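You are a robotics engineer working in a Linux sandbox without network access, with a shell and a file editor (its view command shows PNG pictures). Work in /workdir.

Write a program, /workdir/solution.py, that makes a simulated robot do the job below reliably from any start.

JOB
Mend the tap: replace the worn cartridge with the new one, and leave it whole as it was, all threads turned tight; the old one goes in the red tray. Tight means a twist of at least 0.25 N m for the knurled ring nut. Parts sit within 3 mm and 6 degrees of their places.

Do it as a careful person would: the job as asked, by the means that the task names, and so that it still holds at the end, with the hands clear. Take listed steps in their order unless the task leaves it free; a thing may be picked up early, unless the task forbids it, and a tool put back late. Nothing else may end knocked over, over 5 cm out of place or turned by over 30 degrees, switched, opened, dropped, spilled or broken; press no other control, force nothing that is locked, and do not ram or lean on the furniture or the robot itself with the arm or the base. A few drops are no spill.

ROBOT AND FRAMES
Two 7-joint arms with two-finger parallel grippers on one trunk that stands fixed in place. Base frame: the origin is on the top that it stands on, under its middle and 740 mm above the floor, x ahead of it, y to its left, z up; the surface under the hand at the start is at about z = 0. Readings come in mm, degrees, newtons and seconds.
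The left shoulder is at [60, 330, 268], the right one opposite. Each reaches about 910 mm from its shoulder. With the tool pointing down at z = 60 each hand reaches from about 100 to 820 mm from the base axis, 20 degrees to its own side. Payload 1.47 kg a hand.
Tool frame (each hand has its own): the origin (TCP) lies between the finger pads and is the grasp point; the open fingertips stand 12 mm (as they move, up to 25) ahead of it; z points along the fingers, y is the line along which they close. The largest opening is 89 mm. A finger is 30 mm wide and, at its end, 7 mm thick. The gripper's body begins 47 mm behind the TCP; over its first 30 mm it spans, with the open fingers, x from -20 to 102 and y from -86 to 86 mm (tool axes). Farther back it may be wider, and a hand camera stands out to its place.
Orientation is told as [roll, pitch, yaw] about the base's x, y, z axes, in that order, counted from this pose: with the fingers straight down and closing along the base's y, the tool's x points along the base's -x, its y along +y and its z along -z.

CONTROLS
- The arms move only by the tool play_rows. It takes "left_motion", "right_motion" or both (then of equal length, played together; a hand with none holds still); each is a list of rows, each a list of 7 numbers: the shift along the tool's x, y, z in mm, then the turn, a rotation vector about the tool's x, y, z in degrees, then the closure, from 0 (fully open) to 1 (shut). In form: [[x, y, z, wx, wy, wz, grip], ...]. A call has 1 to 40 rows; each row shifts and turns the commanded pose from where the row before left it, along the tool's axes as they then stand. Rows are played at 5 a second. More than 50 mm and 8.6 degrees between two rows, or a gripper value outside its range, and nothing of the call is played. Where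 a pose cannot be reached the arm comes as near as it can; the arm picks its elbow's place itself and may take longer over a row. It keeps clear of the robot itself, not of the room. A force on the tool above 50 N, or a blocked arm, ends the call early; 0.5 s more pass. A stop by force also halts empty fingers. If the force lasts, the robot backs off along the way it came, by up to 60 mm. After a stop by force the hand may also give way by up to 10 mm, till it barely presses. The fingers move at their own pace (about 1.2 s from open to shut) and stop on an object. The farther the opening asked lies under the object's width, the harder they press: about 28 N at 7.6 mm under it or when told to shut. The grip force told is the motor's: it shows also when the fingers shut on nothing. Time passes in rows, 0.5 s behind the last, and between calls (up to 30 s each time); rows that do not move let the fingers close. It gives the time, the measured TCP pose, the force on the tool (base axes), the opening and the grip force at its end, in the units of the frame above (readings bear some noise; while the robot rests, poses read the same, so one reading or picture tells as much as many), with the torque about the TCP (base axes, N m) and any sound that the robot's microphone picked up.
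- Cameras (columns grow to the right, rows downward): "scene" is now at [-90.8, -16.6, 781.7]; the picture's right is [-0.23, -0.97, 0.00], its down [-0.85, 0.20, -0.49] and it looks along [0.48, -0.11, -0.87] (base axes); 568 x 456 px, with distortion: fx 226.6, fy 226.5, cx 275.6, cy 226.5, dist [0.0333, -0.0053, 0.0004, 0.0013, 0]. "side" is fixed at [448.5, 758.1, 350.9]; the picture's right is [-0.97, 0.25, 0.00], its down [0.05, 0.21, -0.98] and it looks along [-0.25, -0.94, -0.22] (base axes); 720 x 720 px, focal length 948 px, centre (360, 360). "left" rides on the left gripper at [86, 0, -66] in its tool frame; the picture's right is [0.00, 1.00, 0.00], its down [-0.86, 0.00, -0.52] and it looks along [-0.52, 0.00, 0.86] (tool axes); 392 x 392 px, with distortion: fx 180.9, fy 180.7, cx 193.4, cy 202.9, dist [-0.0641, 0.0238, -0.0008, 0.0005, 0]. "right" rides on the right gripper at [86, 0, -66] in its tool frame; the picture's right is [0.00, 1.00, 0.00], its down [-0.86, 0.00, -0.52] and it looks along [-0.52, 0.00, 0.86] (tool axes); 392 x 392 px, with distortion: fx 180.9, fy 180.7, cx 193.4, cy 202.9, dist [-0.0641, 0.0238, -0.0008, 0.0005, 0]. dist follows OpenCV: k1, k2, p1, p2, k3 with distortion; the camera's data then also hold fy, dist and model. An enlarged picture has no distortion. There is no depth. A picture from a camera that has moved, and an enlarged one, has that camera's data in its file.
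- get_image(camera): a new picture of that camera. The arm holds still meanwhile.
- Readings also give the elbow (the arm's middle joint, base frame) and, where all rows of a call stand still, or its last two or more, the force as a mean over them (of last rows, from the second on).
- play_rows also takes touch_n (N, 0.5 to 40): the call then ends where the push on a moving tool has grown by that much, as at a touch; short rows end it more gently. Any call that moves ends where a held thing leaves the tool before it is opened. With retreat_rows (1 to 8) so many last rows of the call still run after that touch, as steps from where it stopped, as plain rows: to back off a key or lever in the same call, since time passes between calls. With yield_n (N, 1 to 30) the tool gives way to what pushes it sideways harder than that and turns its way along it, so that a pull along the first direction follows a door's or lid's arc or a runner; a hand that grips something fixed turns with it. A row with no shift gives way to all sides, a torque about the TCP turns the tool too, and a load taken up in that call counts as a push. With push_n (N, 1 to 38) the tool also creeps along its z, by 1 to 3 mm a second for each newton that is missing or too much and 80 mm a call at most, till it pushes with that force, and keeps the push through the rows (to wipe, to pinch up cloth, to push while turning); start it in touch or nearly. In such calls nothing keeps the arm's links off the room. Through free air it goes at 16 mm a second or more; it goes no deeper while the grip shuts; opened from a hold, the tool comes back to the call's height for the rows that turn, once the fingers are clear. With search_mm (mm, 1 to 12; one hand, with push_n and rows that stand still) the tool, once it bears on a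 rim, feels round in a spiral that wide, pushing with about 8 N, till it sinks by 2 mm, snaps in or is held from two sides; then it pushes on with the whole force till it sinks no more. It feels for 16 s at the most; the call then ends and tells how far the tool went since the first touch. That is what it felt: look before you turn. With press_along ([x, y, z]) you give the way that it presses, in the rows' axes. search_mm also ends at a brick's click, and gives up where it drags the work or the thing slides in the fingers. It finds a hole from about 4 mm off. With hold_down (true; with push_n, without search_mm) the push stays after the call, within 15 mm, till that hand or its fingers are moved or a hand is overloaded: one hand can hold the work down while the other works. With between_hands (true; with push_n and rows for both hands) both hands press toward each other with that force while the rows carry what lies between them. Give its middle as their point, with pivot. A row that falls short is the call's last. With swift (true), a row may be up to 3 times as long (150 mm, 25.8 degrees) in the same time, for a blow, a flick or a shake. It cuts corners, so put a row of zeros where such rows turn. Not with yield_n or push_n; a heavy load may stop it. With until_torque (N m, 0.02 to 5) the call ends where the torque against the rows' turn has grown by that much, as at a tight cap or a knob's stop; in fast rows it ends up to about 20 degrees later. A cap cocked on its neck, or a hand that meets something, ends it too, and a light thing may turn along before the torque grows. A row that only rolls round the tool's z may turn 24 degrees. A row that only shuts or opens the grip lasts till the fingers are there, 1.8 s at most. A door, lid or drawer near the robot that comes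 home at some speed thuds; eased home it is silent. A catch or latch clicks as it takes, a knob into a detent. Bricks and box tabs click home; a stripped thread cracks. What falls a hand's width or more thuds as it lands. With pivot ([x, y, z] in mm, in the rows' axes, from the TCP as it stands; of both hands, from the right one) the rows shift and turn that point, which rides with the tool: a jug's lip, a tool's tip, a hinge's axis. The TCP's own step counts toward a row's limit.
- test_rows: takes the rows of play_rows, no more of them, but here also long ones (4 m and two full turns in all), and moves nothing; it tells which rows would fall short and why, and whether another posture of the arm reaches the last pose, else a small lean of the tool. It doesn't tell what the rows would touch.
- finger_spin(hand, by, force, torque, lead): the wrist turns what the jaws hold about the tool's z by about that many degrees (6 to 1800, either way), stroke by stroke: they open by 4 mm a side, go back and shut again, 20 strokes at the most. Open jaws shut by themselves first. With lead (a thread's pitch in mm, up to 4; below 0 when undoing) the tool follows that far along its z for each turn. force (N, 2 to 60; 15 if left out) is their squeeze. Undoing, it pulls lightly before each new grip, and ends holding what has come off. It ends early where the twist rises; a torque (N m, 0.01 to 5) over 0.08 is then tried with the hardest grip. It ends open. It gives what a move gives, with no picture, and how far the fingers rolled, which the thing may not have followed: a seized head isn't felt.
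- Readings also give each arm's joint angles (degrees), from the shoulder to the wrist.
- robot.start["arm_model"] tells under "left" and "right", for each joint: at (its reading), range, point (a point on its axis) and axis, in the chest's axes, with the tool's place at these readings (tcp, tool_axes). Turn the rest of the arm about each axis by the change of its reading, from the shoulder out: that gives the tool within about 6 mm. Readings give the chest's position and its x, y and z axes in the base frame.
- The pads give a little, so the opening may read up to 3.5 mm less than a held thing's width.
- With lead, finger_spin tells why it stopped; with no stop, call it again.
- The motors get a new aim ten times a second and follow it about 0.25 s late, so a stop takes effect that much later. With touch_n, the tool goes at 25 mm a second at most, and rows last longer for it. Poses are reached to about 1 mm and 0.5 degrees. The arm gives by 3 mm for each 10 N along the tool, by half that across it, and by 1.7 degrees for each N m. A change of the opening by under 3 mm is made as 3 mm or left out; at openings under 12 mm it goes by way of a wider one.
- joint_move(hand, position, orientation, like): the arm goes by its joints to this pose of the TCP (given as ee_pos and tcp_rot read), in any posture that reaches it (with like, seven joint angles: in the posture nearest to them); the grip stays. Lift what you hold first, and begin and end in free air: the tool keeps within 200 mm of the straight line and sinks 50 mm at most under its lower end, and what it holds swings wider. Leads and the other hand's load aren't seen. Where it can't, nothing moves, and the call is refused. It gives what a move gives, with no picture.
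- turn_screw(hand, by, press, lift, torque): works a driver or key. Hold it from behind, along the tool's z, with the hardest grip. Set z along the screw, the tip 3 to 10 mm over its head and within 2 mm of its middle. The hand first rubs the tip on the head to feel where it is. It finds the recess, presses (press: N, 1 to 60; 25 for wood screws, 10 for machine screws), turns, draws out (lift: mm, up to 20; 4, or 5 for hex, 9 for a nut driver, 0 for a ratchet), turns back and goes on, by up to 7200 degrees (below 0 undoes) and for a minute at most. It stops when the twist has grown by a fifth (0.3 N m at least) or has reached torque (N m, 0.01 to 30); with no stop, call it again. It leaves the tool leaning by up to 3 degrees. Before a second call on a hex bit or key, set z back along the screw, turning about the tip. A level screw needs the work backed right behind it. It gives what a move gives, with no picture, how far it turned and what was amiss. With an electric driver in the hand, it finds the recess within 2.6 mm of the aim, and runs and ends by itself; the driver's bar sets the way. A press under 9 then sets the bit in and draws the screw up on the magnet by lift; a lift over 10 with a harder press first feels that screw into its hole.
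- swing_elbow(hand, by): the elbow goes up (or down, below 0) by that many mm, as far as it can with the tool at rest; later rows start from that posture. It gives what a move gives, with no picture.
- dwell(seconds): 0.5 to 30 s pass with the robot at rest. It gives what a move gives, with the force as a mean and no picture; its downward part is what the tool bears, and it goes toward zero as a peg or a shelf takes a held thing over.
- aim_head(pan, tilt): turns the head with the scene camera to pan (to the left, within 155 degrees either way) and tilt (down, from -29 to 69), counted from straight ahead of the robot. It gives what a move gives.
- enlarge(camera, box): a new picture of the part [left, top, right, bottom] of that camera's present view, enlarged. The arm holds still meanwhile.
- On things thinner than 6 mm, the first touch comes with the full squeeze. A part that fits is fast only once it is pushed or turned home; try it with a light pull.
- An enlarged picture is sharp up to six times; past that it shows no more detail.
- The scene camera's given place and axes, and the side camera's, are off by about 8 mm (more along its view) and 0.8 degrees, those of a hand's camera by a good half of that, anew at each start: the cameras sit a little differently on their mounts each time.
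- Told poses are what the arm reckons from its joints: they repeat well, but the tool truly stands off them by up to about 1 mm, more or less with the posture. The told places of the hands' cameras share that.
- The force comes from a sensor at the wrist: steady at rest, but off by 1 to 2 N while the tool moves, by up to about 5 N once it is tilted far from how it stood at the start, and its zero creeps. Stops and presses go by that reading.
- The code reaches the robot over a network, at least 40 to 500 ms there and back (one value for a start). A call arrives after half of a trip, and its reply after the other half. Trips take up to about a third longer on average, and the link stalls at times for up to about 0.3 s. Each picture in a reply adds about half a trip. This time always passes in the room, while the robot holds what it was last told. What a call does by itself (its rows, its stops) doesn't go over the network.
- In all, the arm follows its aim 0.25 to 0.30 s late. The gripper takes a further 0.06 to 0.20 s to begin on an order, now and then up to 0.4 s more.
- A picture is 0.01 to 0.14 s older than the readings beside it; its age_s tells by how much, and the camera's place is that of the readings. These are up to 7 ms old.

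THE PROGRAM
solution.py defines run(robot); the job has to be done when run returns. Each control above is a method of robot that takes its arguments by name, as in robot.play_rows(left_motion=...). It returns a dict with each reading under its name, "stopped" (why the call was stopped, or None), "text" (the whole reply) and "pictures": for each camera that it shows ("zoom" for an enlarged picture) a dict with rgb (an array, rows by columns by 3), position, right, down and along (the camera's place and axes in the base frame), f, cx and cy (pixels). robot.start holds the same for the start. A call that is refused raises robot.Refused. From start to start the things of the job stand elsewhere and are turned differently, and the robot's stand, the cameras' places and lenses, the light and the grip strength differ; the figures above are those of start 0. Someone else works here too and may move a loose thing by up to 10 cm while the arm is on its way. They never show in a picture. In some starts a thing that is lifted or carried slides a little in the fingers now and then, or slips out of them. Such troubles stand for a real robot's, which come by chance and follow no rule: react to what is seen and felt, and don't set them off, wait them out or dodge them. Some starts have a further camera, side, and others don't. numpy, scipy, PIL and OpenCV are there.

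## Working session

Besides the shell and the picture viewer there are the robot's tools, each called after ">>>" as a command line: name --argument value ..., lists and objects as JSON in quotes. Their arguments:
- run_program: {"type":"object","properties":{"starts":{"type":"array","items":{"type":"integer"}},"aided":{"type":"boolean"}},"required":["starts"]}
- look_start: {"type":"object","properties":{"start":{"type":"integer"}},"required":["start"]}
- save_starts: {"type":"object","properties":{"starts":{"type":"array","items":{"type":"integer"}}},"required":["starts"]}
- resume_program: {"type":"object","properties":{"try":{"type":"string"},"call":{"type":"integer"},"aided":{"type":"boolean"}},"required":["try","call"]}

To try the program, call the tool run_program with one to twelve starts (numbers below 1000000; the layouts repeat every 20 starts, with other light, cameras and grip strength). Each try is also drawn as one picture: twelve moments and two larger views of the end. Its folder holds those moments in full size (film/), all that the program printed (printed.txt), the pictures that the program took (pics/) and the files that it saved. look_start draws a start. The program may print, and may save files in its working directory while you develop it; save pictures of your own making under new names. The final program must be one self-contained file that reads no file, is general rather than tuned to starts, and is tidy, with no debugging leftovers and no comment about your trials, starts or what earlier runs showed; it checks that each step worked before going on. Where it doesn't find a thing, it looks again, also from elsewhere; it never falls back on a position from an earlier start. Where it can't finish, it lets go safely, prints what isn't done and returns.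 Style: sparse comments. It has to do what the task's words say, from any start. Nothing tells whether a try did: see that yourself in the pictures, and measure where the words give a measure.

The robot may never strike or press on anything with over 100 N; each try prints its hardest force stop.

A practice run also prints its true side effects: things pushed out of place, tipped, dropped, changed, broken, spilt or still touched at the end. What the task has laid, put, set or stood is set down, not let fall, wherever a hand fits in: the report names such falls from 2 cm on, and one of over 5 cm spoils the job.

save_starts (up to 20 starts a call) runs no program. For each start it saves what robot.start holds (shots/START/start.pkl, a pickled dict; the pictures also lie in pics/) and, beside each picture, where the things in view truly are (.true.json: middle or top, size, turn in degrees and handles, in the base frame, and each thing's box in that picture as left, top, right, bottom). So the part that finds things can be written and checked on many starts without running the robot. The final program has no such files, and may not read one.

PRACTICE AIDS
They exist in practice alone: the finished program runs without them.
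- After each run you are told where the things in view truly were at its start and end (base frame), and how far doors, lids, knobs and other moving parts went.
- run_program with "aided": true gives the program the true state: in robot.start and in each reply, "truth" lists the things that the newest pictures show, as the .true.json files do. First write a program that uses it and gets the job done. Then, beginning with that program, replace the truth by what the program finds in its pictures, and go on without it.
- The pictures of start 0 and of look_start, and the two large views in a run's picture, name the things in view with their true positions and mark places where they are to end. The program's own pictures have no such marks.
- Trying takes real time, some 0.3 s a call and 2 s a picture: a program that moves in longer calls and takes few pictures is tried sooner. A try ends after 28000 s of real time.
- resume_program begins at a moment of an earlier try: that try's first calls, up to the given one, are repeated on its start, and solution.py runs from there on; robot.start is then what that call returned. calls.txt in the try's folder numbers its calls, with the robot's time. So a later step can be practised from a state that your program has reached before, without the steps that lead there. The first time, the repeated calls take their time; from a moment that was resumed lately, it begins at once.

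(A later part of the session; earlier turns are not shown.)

```bash
cd /workdir && cat src/3_arm.py src/4_bench.py
```

```text
# Arms. A stance is a hand's place with its yaw, pitch and roll; the yaw counts whole turns of the wrist.
# A hand's frame is its tool frame turned upright, so that its camera stands out along -x.

TOOL = np.diag([-1.0, 1.0, -1.0])
SHOULDER = np.array([60.0, 330.0, 0.0])
EYE, WRIST = np.array([-86.0, 0.0, 66.0]), 250 * UP
FOREARM = ((76, 0, 0), (76, -45, 0), (76, -90, 0), (130, 0, 30), (180, 0, 60))  # from the wrist, x to the shoulder
REACH = (160, 690)
WIDEST = 88.8
FINGERTIPS = 25
SLACK = 13
POSTURE = [40, -25, 0, 120, 0, 85, 0]


def stance(point, yaw, pitch=0.0, roll=0.0):
    return np.array([*point, yaw, pitch, roll])


def frame(place):
    return Pose(place[:3], turned(*place[3:]))


def raised(place, by):
    return place + stance(by * UP, 0)


def backed(place, by):
    return stance(frame(place)(by * UP), *place[3:])


def carried(place, old, new):
    """A stance moved along with a thing that went from an old pose to a new one."""
    change = new @ old.inverse()
    return stance(change(place[:3]), place[3] + change.heading, place[4])


def yaws(first=0.0, step=15):
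    return first + np.arange(-360, 450, step)


def girth(shape, pose):
    """How wide a part is between the fingers, given its pose in the hand's frame."""
    x, y, z = pose(shape.skin).T
    return 2 * abs(y[(abs(x) < 20) & (z > -FINGERTIPS - 3)]).max(initial=0)


def hand_boxes(opening):
    """Corners of boxes round a hand's body, camera, wrist and fingers, in the hand's frame."""
    boxes = [((-20, -45, 47), (20, 45, 77)), ((-38, -50, 77), (38, 50, 200)), ((-104, -20, 47), (-70, 20, 100)),
             ((-50, -50, 200), (50, 50, 300))]
    for out, low, high in ((12, -24, 2), (24, 2, 42), (42, 42, 77)):
        boxes += [((-15, y, low), (15, y + out, high)) for y in (opening / 2, -opening / 2 - out)]
    return boxes


@functools.lru_cache
def hull(opening):
    """Points on those boxes."""
    return np.vstack([lattice(*(np.linspace(a, b, 2 + int(b - a > 25) + int(b - a > 80)) for a, b in zip(*box)))
                      for box in hand_boxes(opening)])


class Arm:
    def __init__(self, robot, side):
        self.robot, self.side, self.reply = robot, side, robot.start
        self.sign = 1 if side == "left" else -1
        self.shoulder = SHOULDER * [1, self.sign, 1]
        self.opening, self.sounds = min(self.width, WIDEST), ""
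        self.error, self.green, self.lens = np.zeros(6), None, None
        self.held = self.hold = None
        self.blocks = []  # where the wrist was when the arm met something unknown
        self.aim = stance(self.position, self.easy_yaw(self.position) + self.sign * self.read("joint angles")[6])
        self.aim = self.measured

    def easy_yaw(self, point):
        """The yaw at which the wrist stands in the middle of its range."""
        return 180 * self.sign + bearing(point[:3] - self.shoulder)

    def read(self, name):
        return np.array(self.reply[f"{self.side}_{name}"], float)

    @property
    def position(self):
        return self.read("ee_pos")

    @property
    def force(self):
        return self.read("contact_force")

    @property
    def width(self):
        return float(self.read("gripper_width"))

    @property
    def measured(self):
        roll, pitch, yaw = self.read("tcp_rot")
        return np.array([*self.position, self.aim[3] + wrap(yaw - self.aim[3]), pitch, roll])

    @property
    def hand(self):
        return frame(self.measured)

    def solids(self):
        forearm = np.linspace(self.hand(WRIST), self.read("elbow"), 5)
        return ([Solid(self.hand, *box) for box in hand_boxes(self.width)]
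                + [Solid.post(Pose(point - 45 * UP), 45, 90) for point in forearm])

    def call(self, control, **arguments):
        reply = getattr(self.robot, control)(**arguments)
        self.reply = {**self.reply, **reply}
        self.sounds += reply["text"].partition("heard:")[2].split("\n")[0]
        return reply

    def rows(self, start, goal, step, turn):
        change = goal - start
        count = math.ceil(max(np.linalg.norm(change[:3]) / step, np.abs(change[3:]).sum() / turn, 1))
        frames = [frame(place) for place in np.linspace(start, goal, count + 1)]
        moves = [before.inverse() @ after for before, after in zip(frames, frames[1:])]
        return [[*TOOL @ move.origin, *TOOL @ Rotation.from_matrix(move.axes).as_rotvec(degrees=True),
                 1 - self.opening / WIDEST] for move in moves]

    def can_follow(self, places):
        legs = zip([self.aim, *places], places)
        rows = [row for start, goal in legs for row in self.rows(start, goal, 120, 45)]
        return "fall short" not in self.robot.test_rows(**{f"{self.side}_motion": rows})["text"]

    def move(self, goal, step=35, turn=8, hold=0, **guard):
        """Go straight to a stance. True if the guard, a touch or a twist, ended the move."""
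        rows = self.rows(self.aim, goal, step, turn) + self.rows(goal, goal, step, turn) * hold
        for first in range(0, len(rows), 40):
            reply = self.call("play_rows", **{f"{self.side}_motion": rows[first:first + 40]}, **guard)
            self.aim = self.aim + (goal - self.aim) * min(1, 40 / (len(rows) - first))
            if reply["stopped"]:
                self.aim = self.measured
                if guard and "asked" in reply["stopped"]:
                    return True
                if "left the tool" in reply["stopped"] and self.opening > 0:
                    return self.move(goal, step, turn, hold, **guard)
                if "blocked" in reply["stopped"]:
                    self.blocks.append(Solid.post(Pose(self.hand(WRIST) - 100 * UP), 40, 120))
                raise Mishap(reply["stopped"])
        return False

    def reach(self, goal, within=0.5, **pace):
        """Go to a stance in free air, and correct by the readings."""
        self.move(goal, hold=1, **pace)
        for _ in range(2):
            if np.abs(self.measured - goal).max() < within:
                return
            self.aim = self.measured
            self.move(goal, hold=1, **pace)
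        if np.abs(self.measured - goal).max() > within + 2:
            self.aim = self.measured
            raise Mishap("the arm fell short")

    def rest(self, rows=1):
        self.move(self.aim, hold=rows - 1)

    def jaws(self, opening):
        self.opening = min(opening, WIDEST)
        self.rest(3)

    def bear(self, height, limit, zero):
        """Push or pull toward a height in small steps, giving way sideways, up to a force or a sound."""
        way, heard = np.sign(height - self.position[2]), self.sounds
        for _ in range(45):
            force = self.force - zero
            if way * (height - self.position[2]) < 0.3 or abs(force[2]) > limit or self.sounds != heard:
                return
            self.move(self.aim + stance(0.1 * force * FLAT + 2 * way * UP, 0), hold=2)

    def relax(self):
        self.move(self.measured, hold=1)

    def raise_elbow(self):
        """Bring the elbow back over the line from shoulder to wrist when it has drifted sideways."""
        if abs((self.read("elbow") - self.shoulder) @ unit(self.easy_yaw(self.hand(WRIST)) + 90)) > 70:
            self.call("swing_elbow", hand=self.side, by=150)

    @property
    def twisted(self):
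        """Whether the shoulder or the wrist has turned over, as it may in a hand-over."""
        joints = self.read("joint angles")
        return max(abs(joints[2]), abs(joints[4])) > 100 or joints[5] < 0

    def untwist(self, point):
        self.aim = stance(point, self.easy_yaw(point))
        try:
            self.call("joint_move", hand=self.side, position=list(point), orientation=[0, 0, wrap(self.aim[3])],
                      like=POSTURE)
        finally:
            self.aim = self.measured

    def view(self, picture):
        return View(picture, self.error, self.green)

    def look(self):
        picture = self.call("get_image", camera=self.side)["pictures"][self.side]
        self.lens = picture, self.hand
        if self.green is None:
            self.green = View(picture, self.error, 0).table_tint()
        return self.view(picture)

    def zoom(self, centre, half):
        """An enlarged view of so many mm round a point."""
        if not self.lens:
            self.look()
        picture, hand = self.lens
        view, point = self.view(picture), hand(self.hand.inverse()(centre))
        size = min(picture["rgb"].shape[:2])
        half = int(np.clip(half * view.scale(point), 20, size // 2))
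        x, y = (int(np.clip(value, half, size - half)) for value in view.project(point))
        reply = self.call("enlarge", camera=self.side, box=[x - half, y - half, x + half, y + half])
        return self.view(reply["pictures"]["zoom"])


# The bench

CEILING = 330  # keeps the wrist under the wall shelf
CRUISE = 100
OUTLOOKS = ((300, 100, 20), (230, -20, 0), (260, -60, 200), (330, 220, 200), (420, -20, 110), (400, 250, 60))
BOARD = (("wood", 2, -56, 56, 71), ("wood", -1.5, -90, 90, 105))
TRAY = (("red", 2, -66, 66, 51), ("red", -1.7, -86, 86, 71))
LEAFLET = (("paper", 1, 0, 30, 210), ("table", 1, -30, -4, 240), ("table", -3, 0, 30, 210), ("table", 2, 0, 30, 250))
BLUE_BODY = (("blue", 1, -12, 12, 12),)
BOARD_TOP, TRAY_FLOOR = 15, 4
BACK_WALL, SIDE_WALL = 450, 685  # room behind the tap and to its right
BASE = Pose((0, 0, 0))
ROBOT = (*(Solid.post(Pose(SHOULDER * [1, side, 1]), *size) for side in (1, -1) for size in ((66, 14), (52, 340))),
         Solid.post(BASE, 54, 45), Solid(BASE, (-80, -28, 40), (80, 28, 110)),
         Solid(BASE, (-95, -25, 0), (15, 25, 800)))


class Part:
    """seat: height of its foot on the tap. grip: height of the TCP over its foot. width: what the jaws then read.

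    facing: for a part that must point along the spout, its best heading in the hand.
    tips: the opening with which the fingertips press on its top.
    likeness: the score from which a fit is sure to be this part.
    """

    def __init__(self, name, shape, colours, seat, grip, width, facing=None, tips=4):
        self.name, self.shape, self.colours = name, shape, colours
        self.seat, self.grip, self.width, self.facing, self.tips = seat, grip, width, facing, tips
        self.opening, self.likeness, self.pose = width + 19, 0.38 if shape is CARTRIDGE else 0.48, None


class Bench:
    """What is known of the work place, and how the left hand gets about in it and looks at it."""

    def __init__(self, robot):
        self.arm = self.left = Arm(robot, "left")
        self.right = Arm(robot, "right")
        self.lever = Part("lever", LEVER, ["chrome"], 144, 23, 41.6, facing=0, tips=12)
        self.dome = Part("dome", DOME, ["chrome"], 105, 26, 51.3, tips=23)
        self.nut = Part("ring nut", NUT, ["brass"], 108, 24, 44.4)
        self.worn = Part("worn cartridge", CARTRIDGE, ["wood", "brass"], 82, 67, 21.7)
        self.new = Part("new cartridge", CARTRIDGE, ["blue", "brass"], 82, 67, 21.7, facing=165)
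        self.parts = (self.lever, self.dome, self.nut, self.worn, self.new)
        self.tap = self.tray = self.leaflet = None
        self.snags = []  # where the fingertips met something unknown

    @property
    def other(self):
        return self.right if self.arm is self.left else self.left

    def seat(self, part):
        return self.tap @ Pose(part.seat * UP)

    def on_tap(self, point):
        return span(point[:3] - self.tap.origin) < 8

    def in_tray(self, points):
        return (np.abs(self.tray.inverse()(points))[..., :2] < (62, 47)).all(-1)

    def floor(self, points):
        """Height of the surface under points: the board, the tray or the table."""
        on_board = (np.abs(self.tap.inverse()(points))[..., :2] < (56, 71)).all(-1)
        return BOARD_TOP * on_board + TRAY_FLOOR * self.in_tray(points)

    def solids(self, part=None, tap=True):
        """All known things but the part; without tap, not the tap and what is on it either."""
        solids = [*ROBOT] + ([self.leaflet] if self.leaflet else [])
        if self.tap:
            solids += [Solid(self.tap, (-2000, -2000, 0), (-BACK_WALL, 2000, 2000)),
                       Solid(self.tap, (-2000, SIDE_WALL, 0), (2000, 2000, 2000))]
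        if self.tray:
            solids += [Solid(self.tray @ Pose((0, 0, 0), turned(side)), (x - 6, -y - 5, 0), (x + 6, y + 5, 25))
                       for side, x, y in ((0, 64, 50), (90, 49, 65), (180, 64, 50), (270, 49, 65))]
        if self.tap and tap:
            solids += [Solid(self.tap, (-56, -71, 0), (56, 71, 10)), Solid(self.tap, (-12, -86, 0), (12, 86, 10)),
                       Solid.post(self.tap, 26, 117), Solid(self.tap, (0, -12, 40), (124, 12, 82))]
        for other in self.parts:
            rests = other.pose and other not in (part, self.left.held, self.right.held)
            if rests and (tap or not self.on_tap(other.pose.origin)):
                solids += other.shape.solids(other.pose)
        return solids

    def room(self, points, part=None, tap=True):
        """The least gap between known things and each row of points."""
        return np.min([solid.gap(points).min(-1) for solid in self.solids(part, tap)], 0)

    def opening(self, place, part):
        """How wide the jaws must stand at a stance to clear the part."""
        if self.arm.held:
            return min(round(self.arm.width + SLACK), WIDEST)
        if not part.pose or place[2] > part.pose(part.shape.skin)[:, 2].max() + FINGERTIPS:
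            return self.arm.opening
        return min(round(girth(part.shape, frame(place).inverse() @ part.pose) + SLACK), WIDEST)

    def arm_room(self, arm, wrist):
        forearm = Pose(wrist, turned(arm.easy_yaw(wrist)))(FOREARM)
        room = self.leaflet.gap(forearm).min() - 50 if self.leaflet else np.inf
        return min([room, *(block.gap(wrist) for block in arm.blocks)])

    def hand_room(self, place, part):
        hand, solids = frame(place), self.solids(part, not self.on_tap(place)) + self.snags
        opening, corners = self.opening(place, part), np.vstack([solid.corners() for solid in solids])
        gaps = [Solid(hand, *box).gap(corners).min() for box in hand_boxes(opening)]
        gaps += [solid.gap(hand(hull(opening))).min() for solid in solids]
        return min(*gaps, self.arm_room(self.arm, hand(WRIST)))

    def ways(self, goal):
        """Level ways to over a stance, past all known things, best first. The hand turns as it goes, or at a stop."""
        arm, start = self.arm, self.arm.aim
        body = hull(round(max(arm.opening, arm.width)))
        if arm.held:
            body = np.vstack([body, arm.hold(arm.held.shape.skin)])
        solids = self.solids() + [solid for solid in self.other.solids() if solid.gap(frame(start)(body)).min() > 10]
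        stops = [start[:3] + share * (goal - start)[:3] for share in (0, 1, 0.7, 0.4)]
        courses = [[start, goal]] + [[start, np.r_[stop, start[3:]], np.r_[stop, goal[3:]], goal] for stop in stops]
        for lowest in sorted({start[2], goal[2]}, reverse=True):
            ways = []
            for course in courses:
                path = np.vstack([np.linspace(a, b, 2 + int(span(b - a) / 35 + np.abs(b - a)[3:].sum() / 20))
                                  for a, b in zip(course, course[1:])])
                swept = np.vstack([frame(raised(place, -place[2]))(body) for place in path])
                for height in np.linspace(lowest, max(lowest, CEILING), 16):
                    high = height + swept[:, 2].min() > (CRUISE if span(goal - start) > 25 else 20)
                    if high and all(solid.gap(swept + height * UP).min() > 10 for solid in solids):
                        ways.append([raised(place, height - place[2]) for place in course])
                        break
                if ways and ways[-1][0][2] < lowest + 40:
                    yield ways.pop()
            yield from sorted(ways, key=lambda way: way[0][2] // 40)

    def travel(self, goal, onward=()):
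        """Go up, across and down to a stance. False if there is no way that the arm can follow."""
        arm = self.arm
        for way in self.ways(goal):
            if arm.can_follow([*way, goal, *onward]):
                for place in way:
                    if np.abs(place - arm.aim).max() > 1:
                        arm.move(place, step=self.pace)
                arm.raise_elbow()
                arm.reach(goal, within=1.5, step=self.pace)
                return True
        return False

    @property
    def pace(self):
        return 15 if self.arm.held or self.arm is self.right else 35

    def strain(self, place):
        return abs(place[3] - self.arm.easy_yaw(place))

    def in_reach(self, place):
        wrist = frame(place)(WRIST) - self.arm.shoulder
        return self.strain(place) < 165 and REACH[0] < span(wrist) < REACH[1] and abs(bearing(wrist)) < 105

    def approach(self, options, lift, part, then=0 * UP):
        """Travel to so far short of the best of some (stance, cost) options that has room and is in reach.

        then: a shift that the arm must be able to make from that stance.
        """
        ranked = []
        for goal, cost in options:
            room, strain = self.in_reach(goal) and self.hand_room(goal, part), self.strain(goal)
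            if room > 3:
                cost += 3 * max(0, 25 - room) + 0.05 * strain + max(0, strain - 130)
                ranked.append((cost, goal))
        for _, goal in sorted(ranked, key=lambda item: item[0])[:25]:
            if not self.arm.held:
                self.arm.opening = self.opening(goal, part)
            if self.travel(backed(goal, lift), [goal, goal + stance(then, 0)]):
                return goal
        raise NoRoom("the hand has no room")

    def sight(self, part, guess, reach, free="xy", view=None):
        """The part's pose near a guess as the camera sees it now, or None."""
        view = view or self.arm.zoom(part.shape.middle(guess), 45 + reach[0] / 2)
        turns, free = (around(max(8, reach[0]), 8), free + "c") if part is self.lever else ((0,), free)
        pose, score = fit([view], part.shape, [Pose(guess.origin, turned(t) @ guess.axes) for t in turns], reach, free)
        return pose if score > 0.3 else None

    def sweep(self):
        """Wide views of the bench, one more each time."""
        views = []
        for x, y, yaw in OUTLOOKS:
            if self.travel(stance((x, y, CEILING), yaw)):
                views.append(self.arm.look())
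                yield views

    def stow(self, arm):
        """Put an empty hand out of the other one's way."""
        active, self.arm = self.arm, arm
        side = np.clip(self.tap.origin[1] - SIDE_WALL + 180, -420, -260)
        home = stance((290, 400, CEILING), 180) if arm is self.left else stance((470, side, CEILING), -40)
        try:
            if not self.travel(home):
                raise NoRoom(f"the {arm.side} hand cannot make way")
        finally:
            self.arm = active

    def use(self, arm):
        if arm is not self.arm:
            self.stow(self.arm)
            self.arm = arm

    def survey(self):
        """Find the tap, the leaflet, the tray and the new cartridge."""
        self.right.opening = 0
        self.right.move(raised(self.right.aim, CEILING - self.right.aim[2]))
        if self.right.aim[1] > -60:
            self.right.move(stance((470, -60, CEILING), -15))
        self.right.move(stance((470, -260, CEILING), -40))
        self.left.move(raised(self.left.aim, CEILING - self.left.aim[2]))
        for views in self.sweep():
            if len(views) >= 3 and self.lay_out(views):
                break
        if not (self.tap and self.tray):
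            raise GiveUp("the tap or the tray was not found")
        self.calibrate()
        self.stow(self.right)
        self.lay_out([self.arm.view(view.picture) for view in views], tap=self.tap)
        for part in (self.lever, self.dome, self.nut, self.worn):
            part.pose = self.seat(part)

    def lay_out(self, views, tap=None):
        region = Solid(BASE, (-40, -400, -1), (570, 500, 50))
        self.tap = tap or Plan(views, BOARD_TOP).match(BOARD, range(150, 211, 6), region, 0.8)
        if not self.tap:
            return False
        behind = Solid(self.tap, (110 - BACK_WALL, -350, -1), (-60, 350, 50))
        foot = Plan(views, 0).match(LEAFLET, range(-45, 46, 3), behind, 1.5)
        if foot:
            self.leaflet = Solid(foot @ Pose((-10, 0, 0), turned(pitch=27)), (0, -225, -100), (200, 225, 305))
        self.tray = Plan(views, 14, self.leaflet).match(TRAY, range(0, 180, 10), region, 0.6) or self.tray
        self.new.pose = Plan(views, 22, self.leaflet).match(BLUE_BODY, [0], region, 0.3) or self.new.pose
        return self.leaflet and self.tray and self.new.pose

    def calibrate(self):
        """Find the tap's axis and the camera's mounting error from the lever, seen from all round."""
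        def misfit(values):
            seat = Pose((*values[6:8], self.lever.seat), turned(values[8]))
            misses = [values[:3] / 5, values[3:6] / 0.6]
            for picture, seen in sightings:
                camera = View(picture, values[:6], 0).camera
                pose = camera @ seen
                miss = (pose(top) - seat(top)) @ camera.axes
                ray = seen(top) / np.linalg.norm(seen(top))
                misses += [np.cross(miss, ray) / 0.3, [miss @ ray / 2, wrap(pose.heading - seat.heading) / 0.8]]
            return np.concatenate(misses)

        top, sightings, easy = self.lever.shape.height * UP, [], self.arm.easy_yaw(self.tap.origin)
        values = np.r_[self.arm.error, self.tap.origin[:2], self.tap.heading]
        for height, turn in ((285, 110), (210, 110), (210, 40), (210, -40), (210, -110), (285, -110), (250, 0)):
            self.lever.pose = self.seat(self.lever)
            if not self.travel(stance(self.tap(height * UP), easy + turn)):
                continue
            reach = (6, 6, 6) if sightings else (35, 35, 10)
            view = self.arm.zoom(self.lever.pose(top / 2), 45 + reach[0])
            pose = self.sight(self.lever, self.lever.pose, reach, "xyz", view)
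            if pose:
                sightings.append((view.picture, view.camera.inverse() @ pose))
                values = least_squares(misfit, values, loss="soft_l1").x
                self.arm.error, self.tap = values[:6], Pose((*values[6:8], 0), turned(values[8]))
        if len(sightings) < 4:
            raise GiveUp("the tap's lever was not seen well enough")
```

```bash
cd /workdir && sed -n 1,290p src/6_job.py
```

```text
# The job

LEAD, THREAD, STROKE, TIGHT = 1.5, 4, 160, 0.38
PERCHED = 78  # a part whose foot is higher than this is on the tap
LEANS = (0, 22, -22, 40)  # a pitch above 0 lifts the camera
MEETING = np.array([290.0, 10.0, 330.0])


class Job(Finder):

    def grips(self, part):
        """Stances that take a standing part from above, each with a cost."""
        centre, options = part.pose(part.grip * UP), []
        if part is self.lever:
            turns = yaws(part.pose.heading, 180)
            return [(stance(centre, yaw), abs(wrap(yaw - part.pose.heading)) / 6) for yaw in turns]
        for yaw in yaws(part.pose.heading):
            goal, facing = stance(centre, yaw), (part.pose.heading - yaw) % 360
            strain = abs(wrap(self.tap.heading - facing - self.arm.easy_yaw(self.tap.origin)))
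            sightline = np.linspace(frame(goal)(EYE + 60 * UP), centre, 30)
            hidden = not self.on_tap(centre) and self.room(sightline, part) < 10
            askew = abs(facing - part.facing) if part is self.new else 0
            options.append((goal, 100 * (strain > 155) + 40 * hidden + 0.3 * askew))
        return options

    def awkward_grips(self, part):
        """Stances that take a part which has fallen over or stands in a tight place, each with a cost."""
        pose, half, along = part.pose, part.shape.height / 2, bearing(part.pose.axes[:, 2])
        standing, lying = pose.tilt < 45, 45 <= pose.tilt < 135
        if part is self.lever:
            spots = [(62, 0, 23), (75, 0, 23), (45, 0, 23), (0, 0, part.grip if standing else half)]
            choices = [(spot, yaws(pose.heading, 180)) for spot in spots]
            if not lying:
                choices += [(spots[-1], yaws(pose.heading + turn, 180)) for turn in (-40, 40)]
        elif lying:
            heights = (15, 30, 66) if part.shape is CARTRIDGE else (half,)
            choices = [(height * UP, yaws(along, 180)) for height in heights] + [(half * UP, yaws(along + 90, 180))]
        else:
            choices = [((part.grip if standing else half) * UP, yaws())]
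        options = []
        for rank, (spot, turns) in enumerate(choices):
            point = pose(spot) + 8 * (not standing) * UP
            point[2] = max(point[2], self.floor(point) + FINGERTIPS + 2)
            for yaw, pitch in itertools.product(turns, LEANS):
                goal = stance(point + 0.15 * abs(pitch) * UP, yaw, pitch)
                stuck = len(choices) > 1 and not standing and not self.meetings(part, frame(goal).inverse() @ pose)
                askew = standing * (frame(goal).inverse() @ pose).tilt
                options.append((goal, 10 * rank + abs(pitch) + 2 * askew + 100 * stuck))
        return options

    def placing(self, foot, yaw):
        """The stance that brings the held part down on a point, lying or standing as it was taken."""
        axis = self.arm.hold.axes[:, 0 if self.arm.held is self.lever else 2]
        pitch = (45 - math.degrees(math.atan2(axis[0], axis[2]))) % 90 - 45
        pose, shape = frame(stance((0, 0, 0), yaw, pitch)) @ self.arm.hold, self.arm.held.shape
        return stance(foot - shape.middle(pose) * FLAT - pose(shape.skin)[:, 2].min() * UP, yaw, pitch)

    def grasp(self, part, grips):
        arm = self.arm
        for _ in range(3):
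            expected = part.pose
            goal = self.approach(grips(part), 60, part)
            if self.on_tap(expected.origin):
                break
            self.confirm(part, 20)
            goal = carried(goal, expected, part.pose)
            if span(part.pose.origin - expected.origin) < 6:
                break
        arm.reach(backed(goal, 60))
        if arm.move(goal, step=15, touch_n=6):
            tips = arm.hand([(0, side * (arm.opening / 2 + 6), 5 - FINGERTIPS) for side in (-1, 1)])
            self.snags += [Solid.post(Pose(tip * FLAT), 8, tip[2]) for tip in tips if not self.on_tap(goal)]
            raise Mishap("the hand met something")
        arm.reach(goal)
        zero = arm.force
        arm.jaws(0)
        arm.held, arm.hold = part, arm.hand.inverse() @ part.pose
        return zero

    def confirm(self, part, reach):
        """Look whether a standing part is where it should be. One view does not tell that of a fallen one."""
        if part.pose.tilt > 5:
            return
        pose = self.sight(part, part.pose, (reach, reach, 0))
        if not pose:
            raise Mishap("it is not where it was")
        if self.arm is self.left:
            part.pose = pose

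    def check_width(self, part):
        if abs(self.arm.width - part.width) > 3:
            raise Mishap("it is not held as it should be")

    def inspect(self, part):
        """Measure where the part sits in the hand."""
        self.check_width(part)
        hand = self.arm.hand
        guess = hand @ self.arm.hold
        view = self.arm.zoom(guess(0.55 * part.shape.height * UP), 48)
        pose = self.sight(part, guess, (4.5, 4.5, 7.5), "xyz", view)
        if pose:
            # One view tells depth poorly, so the height is drawn toward the expected one.
            lower = np.clip(pose.origin[2] - guess.origin[2], 0.2, 1.4)
            pose = self.sight(part, Pose(-lower * UP) @ pose, (3, 3, 0), "xy", view)
        if not pose:
            raise Mishap("it does not sit right in the hand")
        self.arm.hold = hand.inverse() @ pose
        if part is self.new and abs(wrap(self.arm.hold.heading - 180)) < 45:
            self.arm.hold = hand.inverse() @ (find_lug(view, pose) or pose)

    def clear_of_tap(self, part):
        """How far the part is lifted from its seat to be free of the tap."""
        return (117 if part.shape is CARTRIDGE else 160) + 14 - part.seat

    def find_lug(self, part):
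        for height in (170, 300, 240):
            options = [(stance(part.pose.origin - turned(yaw) @ EYE * FLAT + height * UP, yaw), 0) for yaw in yaws()]
            self.approach(options, 0, part)
            self.confirm(part, 25)
            pose = find_lug(self.arm.zoom(part.pose(40 * UP), 30), part.pose)
            if pose:
                part.pose = pose
                return
        raise Mishap("its lug was not seen")

    def take(self, part):
        arm, on_tap = self.arm, self.on_tap(part.pose.origin)
        if part is self.new and not on_tap:
            self.find_lug(part)
        zero = self.grasp(part, self.grips)
        self.check_width(part)
        if on_tap and part is self.nut:
            self.unscrew()
        elif on_tap:
            arm.bear(arm.position[2] + 8, 40, zero)
        height = part.seat + self.clear_of_tap(part) if on_tap else 40
        taken = arm.aim
        try:
            arm.move(raised(taken, height - arm.hold.origin[2] - taken[2]), step=7)
            self.inspect(part)
        except Mishap:
            if not on_tap and arm.width > 3:
                arm.move(taken, step=4, touch_n=3)
            raise

    def regrip(self, foot, yaw):
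        """Let the ring nut go, turn the hand and grip again. Returns the force on the empty hand."""
        arm, goal = self.arm, stance(self.tap((foot + self.nut.grip) * UP), yaw)
        arm.jaws(self.nut.width + 12)
        arm.reach(goal, turn=23)
        zero = arm.force
        arm.jaws(0)
        self.check_width(self.nut)
        arm.hold = Pose(-self.nut.grip * UP)
        return zero

    def unscrew(self):
        arm, easy, foot = self.arm, self.arm.easy_yaw(self.tap.origin), self.nut.pose.origin[2]
        for _ in range(14):
            zero = self.regrip(foot, easy - STROKE / 2)
            foot = min(foot + LEAD * STROKE / 360, self.nut.seat + 6)
            arm.move(self.placing(self.tap(foot * UP), easy + STROKE / 2))
            height = arm.position[2]
            arm.move(raised(arm.aim, 2.5), hold=2)
            if arm.position[2] - height > 1.5 and (arm.force - zero)[2] > -2.2:
                return
            arm.move(raised(arm.aim, -2.5))
        raise Mishap("it does not come off its thread")

    def tighten(self):
        arm, easy, foot = self.arm, self.arm.easy_yaw(self.tap.origin), self.arm.position[2] + self.arm.hold.origin[2]
        for stroke in range(12):
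            if stroke:
                self.regrip(foot, easy + STROKE / 2)
            foot = max(foot - LEAD * STROKE / 360, self.nut.seat)
            arm.move(raised(arm.aim, -1.5))
            if arm.move(self.placing(self.tap((foot - 1.5) * UP), easy - STROKE / 2), turn=6, until_torque=0.25):
                if self.snug():
                    return
        raise Mishap("it does not get tight")

    def snug(self):
        """Turn on a degree at a time until the mean twist is enough."""
        twists = []
        for _ in range(20):
            self.arm.move(self.arm.aim + stance((0, 0, 0), -1), hold=1)
            twists.append(self.arm.read("ft_torque")[2])
            self.arm.rest()
            twists.append(self.arm.read("ft_torque")[2])
            if len(twists) >= 6 and np.mean(twists[-6:]) > TIGHT:
                return True
        return False

    def release(self, part):
        arm = self.arm
        part.pose = arm.hand @ arm.hold
        arm.jaws(arm.width + SLACK if arm.width > 3 else part.opening)
        arm.held, arm.aim = None, arm.measured

    def set_down(self, part, goal):
        """Lower the part until it rests, and let go. False if something is in its way."""
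        arm = self.arm
        arm.reach(raised(goal, 40), within=1, step=self.pace)
        if not arm.move(raised(goal, -8), step=2.5, touch_n=3) or arm.width < 3:
            raise Mishap("it did not touch down")
        if arm.position[2] > goal[2] + 16:
            arm.move(raised(goal, 70), step=7)
            return False
        self.release(part)
        middle = part.shape.middle(part.pose)
        part.pose = part.shape.laid(middle * FLAT + self.floor(middle) * UP, part.pose.axes)
        arm.move(backed(arm.aim, 60), step=20)
        self.confirm(part, 10)
        return True

    def spots(self, part):
        """Free places on the table within easy reach, nearest to the tap first."""
        points = lattice(range(140, 600, 25), range(-250, 400, 25), [0])
        points = points[(span(points) > 190) & (span(points - self.left.shoulder) > 240)
                        & (span(points - self.right.shoulder) > 260)]
        for arm in (self.left, self.arm):
            points = points[span(points - arm.shoulder) < 640]
            points = points[[self.arm_room(arm, point + WRIST + 20 * UP) > 15 for point in points]]
        room = self.room(points[:, None] + np.outer(range(10, 90, 20), UP), part)
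        points = points[room >= min(55, np.percentile(room, 93))]
        return points[np.argsort(span(points - self.tap.origin))]

    def parking_cost(self, part, goal):
        """Low near the tap, with room round the part, and turned so that it is easy to take again."""
        pose, easy = frame(goal) @ self.arm.hold, self.left.easy_yaw(goal)
        cost = 0.2 * span(goal[:3] - self.tap.origin) + 3 * max(0, 40 - self.room(pose(part.shape.skin), part))
        if 45 < pose.tilt < 135 and part is not self.lever:
            return cost + 0.2 * abs(wrap(bearing(pose.axes[:, 2]) - easy))
        return cost + (0 if part.facing is None else 0.2 * abs(wrap(pose.heading - part.facing - easy)))

    def park(self, part):
        arm, spots = self.arm, self.spots(part)
        for _ in range(5):
            goals = [self.placing(spot, yaw) for spot in spots[:60] for yaw in arm.easy_yaw(spot) + around(150, 30)]
            goal = self.approach([(goal, self.parking_cost(part, goal)) for goal in goals], 90, part)
            ground = Pose(goal[:3] * FLAT, turned(goal[3]))(lattice(around(25, 5), around(45, 5), [0]))
            view = arm.look()
            rays = np.linspace(view.eye, ground, 60)
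            seen = np.min([solid.gap(rays) for solid in part.shape.solids(arm.hand @ arm.hold)], (0, 1)) > 3
            bare = view.sample(view.colour("table") | (span(view.edges(2.5)) < 0.2), ground[None])[0]
            if bare[seen].sum() >= 0.85 * seen.sum() and self.set_down(part, goal):
                return
            spots = spots[span(spots - goal[:3]) > 60]
        raise NoRoom("there is no free place for it")

    def find_tray(self):
        region = Solid.post(self.tray @ Pose(-UP), 150, 50)
        plans = (Plan(views, 14, self.leaflet) for views in itertools.chain([[self.arm.look()]], self.sweep()))
        tray = next(filter(None, (plan.match(TRAY, range(0, 180, 10), region, 0.6) for plan in plans)), None)
        if not tray:
            raise GiveUp("the tray is gone")
        moved, self.tray = span(tray.origin - self.tray.origin), tray
        return moved

    def scrap(self, part):
        for _ in range(3):
            options = []
            for offset in lattice((-30, 0, 30), (-18, 0, 18), [TRAY_FLOOR]):
                spot = self.tray(offset)
                cost = span(offset) + max(0, 230 - span(spot * [1, -1, 1] - SHOULDER))
                options += [(self.placing(spot, yaw), cost) for yaw in self.arm.easy_yaw(spot) + around(150, 30)]
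            goal = self.approach(options, 110, part)
            if self.find_tray() < 10 and self.set_down(part, goal):
                return
        raise Mishap("it cannot be set down in the tray")

    def mount(self, part):
        arm, seat, lift = self.arm, self.seat(part), self.clear_of_tap(part)
        best = self.arm.easy_yaw(seat.origin) + STROKE / 2 if part is self.nut else seat.heading - arm.hold.heading
        choices = [best] if part is self.nut else yaws(best, 15 if part.facing is None else 360)
        options = [(self.placing(seat.origin, yaw), 5 * abs(wrap(yaw - best))) for yaw in choices]
        yaw = self.approach(options, lift, part)[3]
        self.inspect(part)
        if part.facing is not None:
            yaw += wrap(seat.heading - arm.hold.heading - yaw)
        goal = self.placing(seat.origin, yaw)
        if part is self.nut:
            goal = raised(goal, THREAD)
        arm.reach(raised(goal, lift - 5), within=0.4)
        zero, arm.sounds = arm.force, ""
        arm.move(goal, step=3, touch_n=3)
        arm.bear(goal[2], {self.nut: 5, self.new: 28}.get(part, 16), zero)
        if arm.position[2] > goal[2] + 6:
```

```bash
cd /workdir && sed -n 290,540p src/6_job.py; cat dev/trace.py
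```

```text
        if arm.position[2] > goal[2] + 6:
            arm.move(raised(goal, lift), step=7)
            raise Mishap("it does not go on")
        arm.relax()
        if part is self.nut:
            self.tighten()
        self.release(part)
        part.pose = seat
        if part is not self.nut:
            self.press(part)
        arm.move(raised(arm.aim, 205 - arm.aim[2]), step=20)
        self.check_seat(part)

    def press(self, part):
        """Press a part home with the fingertips."""
        arm = self.arm
        goal = stance(self.tap((part.seat + part.shape.height + FINGERTIPS) * UP), arm.aim[3])
        arm.reach(raised(goal, 12))
        arm.jaws(part.tips)
        zero = arm.force
        arm.move(raised(goal, -4), step=2, touch_n=3)
        if "snap" not in arm.sounds:
            arm.bear(goal[2] - 4, 24 if part is self.new else 40, zero)
        proud = arm.position[2] - goal[2]
        arm.move(raised(arm.measured, 10), step=10)
        arm.jaws(part.opening)
        if proud > 2 or not (proud > -2 if part is self.new else "snap" in arm.sounds):
            raise Mishap("it is not home")

    def check_seat(self, part):
        seat = self.seat(part)
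        if part is self.new:
            options = [(stance(self.tap(205 * UP), yaw), abs(wrap(yaw - seat.heading - 180))) for yaw in yaws()]
            self.approach(options, 0, part)
        view = self.arm.zoom(seat(0.6 * part.shape.height * UP), 45)
        pose = self.sight(part, seat, (3, 3, 0), "xy", view)
        if pose and part is self.new:
            pose = find_lug(view, pose)
        if not pose or span(pose.origin - seat.origin) > 2.5 or abs(wrap(pose.heading - seat.heading)) > 4.5:
            raise Mishap("it does not sit right")

    def free_hand(self):
        """Let go of what is still held, where it rests or else on the table, and raise the hand."""
        arm, part = self.arm, self.arm.held
        arm.aim = arm.measured
        arm.rest(8)
        if part and arm.width > 3 and not arm.move(raised(arm.aim, -8), step=2, touch_n=3):
            self.park(part)
        elif part:
            self.release(part)
        arm.move(raised(arm.aim, max(0, 205 - arm.aim[2])), step=20)

    def free_hands(self):
        for arm in (self.arm, self.other):
            if arm is self.arm or arm.held:
                self.use(arm)
                self.free_hand()
        for arm in (self.right, self.left):
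            if arm.twisted:
                self.use(arm)
                point = np.array([190.0, 0.0, 300.0])
                if not self.travel(stance(point, arm.easy_yaw(point))):
                    self.stow(arm)
                arm.untwist(point)
        self.stow(self.right)
        self.arm = self.left

    def meetings(self, part, hold):
        """Stances of both hands in which the other one takes a part so held from its top, best first."""
        pairs, side = [], self.other.sign
        boxes = [Solid(BASE, *box) for box in hand_boxes(girth(part.shape, hold))]
        body = np.vstack([hull(part.opening), hull(part.width)])
        for turn in range(0, 360, 180 if part is self.lever else 15):
            grip = Pose(part.grip * UP, turned(turn))
            taker = hold @ grip
            gap = min(box.gap(taker(body)).min() for box in boxes)
            for pitch in around(45, 15):
                take = stance(MEETING * [1, side, 1], 180 * side, pitch, 90 * side)
                giver = frame(take) @ taker.inverse()
                if gap > 3 and abs(giver.axes[2, 0]) < 0.82 and giver.tilt < 115:
                    roll, tilt, yaw = Rotation.from_matrix(giver.axes).as_euler("xyz", degrees=True)
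                    easy = self.arm.easy_yaw(giver.origin)
                    cost = 10 * max(0, 15 - gap) + abs(pitch) + abs(tilt) + giver.tilt + 0.3 * abs(wrap(yaw - easy))
                    pairs.append((cost, stance(giver.origin, easy + wrap(yaw - easy), tilt, roll), take, grip))
        return [pair[1:] for pair in sorted(pairs, key=lambda pair: pair[0])]

    def hand_over(self, part):
        """Pass a fallen part to the other hand, so that this one holds it from its top."""
        giver, taker = self.arm, self.other
        for give, take, grip in self.meetings(part, giver.hold)[:8]:
            if self.hand_room(backed(give, 40), part) > 20 and self.travel(give, [backed(give, 40)]):
                break
        else:
            raise NoRoom("it cannot be passed to the other hand")
        giver.reach(give)
        self.arm, taker.opening = taker, part.opening
        if not self.travel(backed(take, 90), [take]):
            raise NoRoom("the other hand cannot get at it")
        if not taker.move(take, step=10, touch_n=6):
            taker.reach(take)
            taker.jaws(0)
        if abs(taker.width - part.width) > 3:
            taker.jaws(part.opening)
            taker.move(backed(take, 90), step=15)
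            raise Mishap("the other hand did not get it")
        taker.held, taker.hold, giver.held = part, grip.inverse(), None
        giver.jaws(giver.width + 20)
        giver.move(backed(give, 40), step=15)
        taker.move(backed(take, 90), step=15)
        self.stow(giver)

    def is_handy(self, part):
        """Whether the part stands where the left hand can take it from above."""
        foot = part.pose.origin
        near = self.on_tap(foot) if foot[2] > PERCHED else 200 < span(foot - self.left.shoulder) < 650
        return near and part.pose.tilt < 5 and max(self.hand_room(goal, part) for goal, _ in self.grips(part)) > 3

    def drags(self, part):
        """Shifts that free a part, each with stances over it from which the shut fingertips can draw it so."""
        skin = part.pose(part.shape.skin)
        tops = part.pose(np.outer((15, 47) if part.shape is CARTRIDGE else 12, UP)) * FLAT + skin[:, 2].max() * UP
        shadow = skin * FLAT + (skin[:, 2].min() + 5) * UP
        shifts = np.vstack([length * unit(np.arange(0, 360, 20)) for length in (50, 25)])
        rooms = np.minimum([self.room(shadow + share * shifts[:, None], part) for share in (0.2, 0.5, 1)], 25)
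        ahead = np.minimum(part.pose.origin[0] + shifts[:, 0], 170)
        merits = rooms.sum(0) + 4 * rooms.min(0) + rooms[-1] + 2 * ahead
        goals = [raised(backed(stance(top, yaw, pitch), FINGERTIPS), 4 + abs(pitch) / 5)
                 for top, yaw, pitch in itertools.product(tops, yaws(), LEANS)]
        goals = [goal for goal in goals if self.in_reach(goal) and self.hand_room(goal, part) > 3]
        for shift in shifts[np.argsort(-merits)[:12]]:
            yield shift, [(goal, abs(goal[4]) + 0.3 * abs(unit(goal[3] + 90) @ shift)) for goal in goals
                          if all(self.hand_room(goal + stance(share * shift, 0), part) > 3 for share in (0.5, 1))]

    def drag(self, part):
        arm = self.arm
        arm.jaws(0)
        for shift, options in self.drags(part):
            with contextlib.suppress(NoRoom):
                goal = self.approach(options, 60, part, then=shift)
                break
        else:
            raise NoRoom("it cannot be drawn out")
        if not arm.move(goal, step=5, touch_n=4):
            arm.move(raised(goal, -25), step=2.5, touch_n=4)
        arm.move(arm.aim + stance(shift, 0), step=4, push_n=7, press_along=list(TOOL @ -arm.hand.axes[2]))
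        arm.aim = arm.measured
        arm.move(raised(arm.aim, 5))
        arm.move(backed(arm.aim, 60), step=15)
        part.pose = Pose(shift) @ part.pose

    def pick_up(self, part):
        self.grasp(part, self.awkward_grips)
        if self.arm.width < 4:
            raise Mishap("the hand missed it")
        self.arm.move(raised(self.arm.aim, 70) if part.pose.origin[2] > PERCHED else backed(self.arm.aim, 50), step=7)

    def retrieve(self, part):
        """Get a part out of an awkward place; if it lies flat on its side or its top, turn it upright."""
        for means, arm in itertools.product((self.pick_up, self.drag), (self.left, self.right)):
            self.use(arm)
            with contextlib.suppress(NoRoom):
                means(part)
                break
        else:
            raise NoRoom("no hand can get at it")
        flat = min(abs(part.pose.tilt - 90), 180 - part.pose.tilt) < 12
        if arm.held and flat and self.meetings(part, arm.hold):
            self.hand_over(part)

    def recover(self, part):
        for _ in range(6):
            self.free_hands()
            self.search(part)
            if span(part.pose.origin - self.tray.origin) < 150:
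                self.find_tray()
            if self.is_handy(part):
                return
            self.retrieve(part)
        raise Mishap("it does not stand")

    def transfer(self, part, finish):
        for attempt in range(8):
            try:
                if attempt or not part.pose:
                    self.recover(part)
                self.take(part)
                self.snags = []
                return finish(part)
            except Mishap as trouble:
                print(f"{part.name}: {trouble}")
                if isinstance(trouble, NoRoom) and part is self.worn and self.is_scrapped():
                    return self.free_hands()
        raise GiveUp(f"the {part.name} could not be handled")

    def is_scrapped(self):
        part = self.worn
        return part.pose and part not in (self.left.held, self.right.held) and self.in_tray(part.pose(20 * UP))

    def check_scrap(self):
        part = self.worn
        self.overlook(part.pose.origin, part)
        self.find_tray()
        self.overlook(part.pose.origin, part)
        if not self.sight(part, part.pose, (10, 10, 0)):
            self.search(part)
        if not self.is_scrapped():
            part.pose = None
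            self.transfer(part, self.scrap)

    def steps(self):
        return [("take the lever off", self.lever, self.park),
                ("take the dome off", self.dome, self.park),
                ("unscrew the ring nut", self.nut, self.park),
                ("put the worn cartridge in the tray", self.worn, self.scrap),
                ("fit the new cartridge", self.new, self.mount),
                ("tighten the ring nut", self.nut, self.mount),
                ("snap the dome on", self.dome, self.mount),
                ("snap the lever on", self.lever, self.mount)]

    def withdraw(self):
        """Leave both hands empty and high over the bench."""
        if self.left.held or self.right.held:
                self.free_hands()
        for self.arm in (self.left, self.right):
            arm = self.arm
                arm.aim = arm.measured
                if arm.held:
                    arm.move(raised(arm.aim, -arm.aim[2]), step=5, touch_n=3)
                    self.release(arm.held)
                arm.move(raised(arm.aim, max(0, 300 - arm.aim[2])))


def run(robot):
    job = Job(robot)
    steps = job.steps()
    try:
        job.survey()
        while steps:
            job.transfer(*steps[0][1:])
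            steps.pop(0)
        job.check_scrap()
    except Exception as trouble:
        undone = ", ".join(step[0] for step in steps) or "check that the worn cartridge is in the tray"
        print(f"Stopped: {trouble}. Not done: {undone}.")
    job.withdraw()


# ---- development tracing ----
import pickle, builtins, traceback, time, zlib
np.set_printoptions(precision=1, suppress=True, linewidth=200)
LOG, TRUTH, JOB, VERBOSE = [], {}, [], False
NAMES = {"lever": "mixer lever", "dome": "chrome dome", "ring nut": "knurled ring nut", "worn cartridge": "worn cartridge", "new cartridge": "new cartridge"}
def say(*a):
    open("log.txt", "a").write(" ".join(map(str, a)) + "\n")
def print(*a):
    say("!!", *a); builtins.print(*a)
def true_pose(name):
    t = TRUTH.get(NAMES.get(name, name))
    if not t: return None
    off = {"lever": 33.5, "new cartridge": 1.5, "worn cartridge": 1.5}.get(name, 0)
    return Pose(np.array([*t["centre"][:2], t["foot_top_z"][0]]) - off * unit(t["yaw"] - 90), turned(t["yaw"] - 90))
def versus(name, pose):
    t = true_pose(name)
    if t is None or pose is None: return ""
    T = TRUTH[NAMES.get(name, name)]
    if T["tilt"] > 8: return f"TILTED {T['centre']} {T['tilt']} yaw {T['yaw']} z {T['foot_top_z']}"
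    return f"err {pose.origin - t.origin}" + (f" {wrap(pose.heading - t.heading):.1f}deg" if name in ("lever", "new cartridge") else "") + (f" tilt {T['tilt']}" if T["tilt"] > 1 else "")
class Spy:
    def __init__(s, robot): s.robot, s.start, s.Refused, s.n = robot, robot.start, robot.Refused, 0; s.note(robot.start)
    def note(s, r):
        t = r.get("truth") or []
        if isinstance(t, dict): t = t.get("things", [])
        TRUTH.update({x["name"]: x for x in t})
    def __getattr__(s, name):
        def call(**kw):
            if HOOK: HOOK[0](s, name, kw)
            r = getattr(s.robot, name)(**kw); s.n += 1
            if r.get("pictures"): s.note(r)
            extra = [l for l in r["text"].split("\n") if not l.startswith(("t:", "left_", "right_", "chest", "head", "every row", "left j", "right j"))]
            if VERBOSE and "right_elbow" in r and JOB and JOB[0].arm is JOB[0].right and name != "test_rows": say(f"   #{s.n} {name} R {r['right_ee_pos']} {r['right_tcp_rot']} elbow {r['right_elbow']} w {r['right_gripper_width']} F {r['right_contact_force']} Lq {r['left_joint angles']} Le {r['left_elbow']}")
            if STACK and STACK[-1] == "snug": TW.append(round(r["left_ft_torque"][2], 2))
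            if name == "test_rows": extra = [l[:130] for l in extra]
            extra = [l for l in extra if not l.startswith(("stops so far", "hardest press")) and "joints allow" not in l and "asked" not in l and name != "swing_elbow" and name not in ("get_image", "enlarge")]
            if extra: say(f"   #{s.n} {name}", [e[:230] for e in extra])
            for p in (r.get("pictures") or {}).values():
                LOG.append({"tag": "/".join(STACK[-3:]), "n": s.n, "pic": p, "T": dict(TRUTH), "error": JOB[0].arm.error, "green": JOB[0].arm.green, "aim": JOB[0].arm.measured, "tap": JOB[0].tap and (JOB[0].tap.origin, JOB[0].tap.heading), "kind": name})
            return r
        return call
STACK, HOOK, SCORES, TW = [], [], [], []
_fit = fit
def fit(*a, **k):
    r = _fit(*a, **k); SCORES.append(round(float(r[1]), 2)); return r
_fits = fits
def fits(*a, **k):
    r = _fits(*a, **k)
    if len(a[4]) > 1: SCORES.append([round(float(max(s for _, s in r[i::2])), 2) for i in (0, 1)])
    return r
def state():
    a = JOB[0].arm
    return f"#{a.robot.n} t={a.reply['t']:.0f} at {a.side[0]} {a.measured} F={a.force} w={a.width}"
def traced(cls, name, after=None, quiet=False):
    inner = getattr(cls, name)
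    def outer(self, *a, **k):
        part = next((x for x in a if isinstance(x, Part)), None)
        STACK.append(name + (":" + part.name.split()[0] if part and len(STACK) < 2 else "")); t0 = time.time(); del SCORES[:]
        try:
            r = inner(self, *a, **k)
            if not quiet: say("  " * (len(STACK) - 1) + name, part.name if part else "", after(self, r, part, a) if after else state(), f"[{time.time() - t0:.0f}s]" if time.time() - t0 > 15 else "")
            return r
        except Exception as e:
            if not getattr(e, "told", 0) and not isinstance(e, (Mishap, GiveUp)): say("!!EXC", traceback.format_exc())
            if not getattr(e, "told", 0): say("  " * (len(STACK) - 1) + name, "RAISED", repr(e), state(), SCORES); e.told = 1
            raise
        finally: STACK.pop()
    setattr(cls, name, outer)
def flat_err(pose, name, shift=0):
    t = TRUTH.get(name)
    return None if not (pose and t) else (pose(np.array([shift, 0, 0])) - t["centre"])[:2]
traced(Bench, "lay_out", lambda s, r, p, a: f"views {len(a[0])} tap {s.tap and (s.tap.origin, round(s.tap.heading))} {flat_err(s.tap, 'chrome dome')} tray {s.tray and s.tray.origin} {flat_err(s.tray, 'red tray')} leaflet {s.leaflet and s.leaflet.pose.origin} new {s.new.pose and s.new.pose.origin} {flat_err(s.new.pose, 'new cartridge')}")
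traced(Bench, "calibrate", lambda s, r, p, a: f"error {s.arm.error} tap {s.tap.origin} {s.tap.heading:.1f} {flat_err(s.tap, 'chrome dome')}")
traced(Bench, "sight", lambda s, r, p, a: f"{SCORES} {r and r.origin} {r and round(r.heading, 1)} {versus(p.name, r)}")
traced(Bench, "approach", lambda s, r, p, a: f"{r} strain {r[3] - s.arm.easy_yaw(r):.0f} room {s.hand_room(r, p):.0f} q {s.arm.read('joint angles')}")
traced(Bench, "stow", lambda s, r, p, a: f"{a[0].side} {a[0].measured} q {a[0].read('joint angles')} left {s.left.measured} q {s.left.read('joint angles')} right {s.right.measured} q {s.right.read('joint angles')} w {s.right.width}")
traced(Arm, "untwist", lambda s, r, p, a: f"{s.side} {s.measured} q {s.read('joint angles')}")
traced(Arm, "bear", lambda s, r, p, a: f"to {a[0]:.1f} dF {s.force - a[2]} {state()}")
traced(Job, "inspect", lambda s, r, p, a: f"hold {s.arm.hold.origin} {s.arm.hold.heading:.1f} {versus(p.name, s.arm.hand @ s.arm.hold)}")
traced(Job, "find_lug", lambda s, r, p, a: versus(p.name, p.pose))
traced(Job, "find_tray", lambda s, r, p, a: f"moved {r:.0f} {flat_err(s.tray, 'red tray')}")
traced(Job, "snug", lambda s, r, p, a: f"{r} T {TW} {state()}")
traced(Finder, "identify", lambda s, r, p, a: f"at {a[0]} {SCORES} -> {r[1]:.2f} " + (f"{(p.shape.middle(r[0]), round(r[0].tilt), round(bearing(r[0].axes[:, 2])))} {versus(p.name, r[0])}" if r[1] > 0.33 else ""))
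traced(Finder, "left_on_tap", lambda s, r, p, a: f"{r} {SCORES} {r and p.pose.origin} {TRUTH.get(NAMES[p.name])}")
traced(Finder, "search", lambda s, r, p, a: f"{TRUTH.get(NAMES[p.name])}")
for n in ("transfer", "drag", "retrieve", "hand_over", "free_hands", "check_scrap", "grasp", "regrip", "release", "press", "check_seat", "recover", "survey"): traced(Job, n)
for n in ("take", "park", "scrap", "mount"): traced(Job, n, quiet=True)
_init = Job.__init__
def init(self, robot): JOB.append(self); _init(self, robot)
Job.__init__ = init
_run = run
def run(robot):
    try: _run(Spy(robot))
    except Exception: say("!!EXC", traceback.format_exc())
    finally: open("log.pkl", "wb").write(pickle.dumps(LOG))
```

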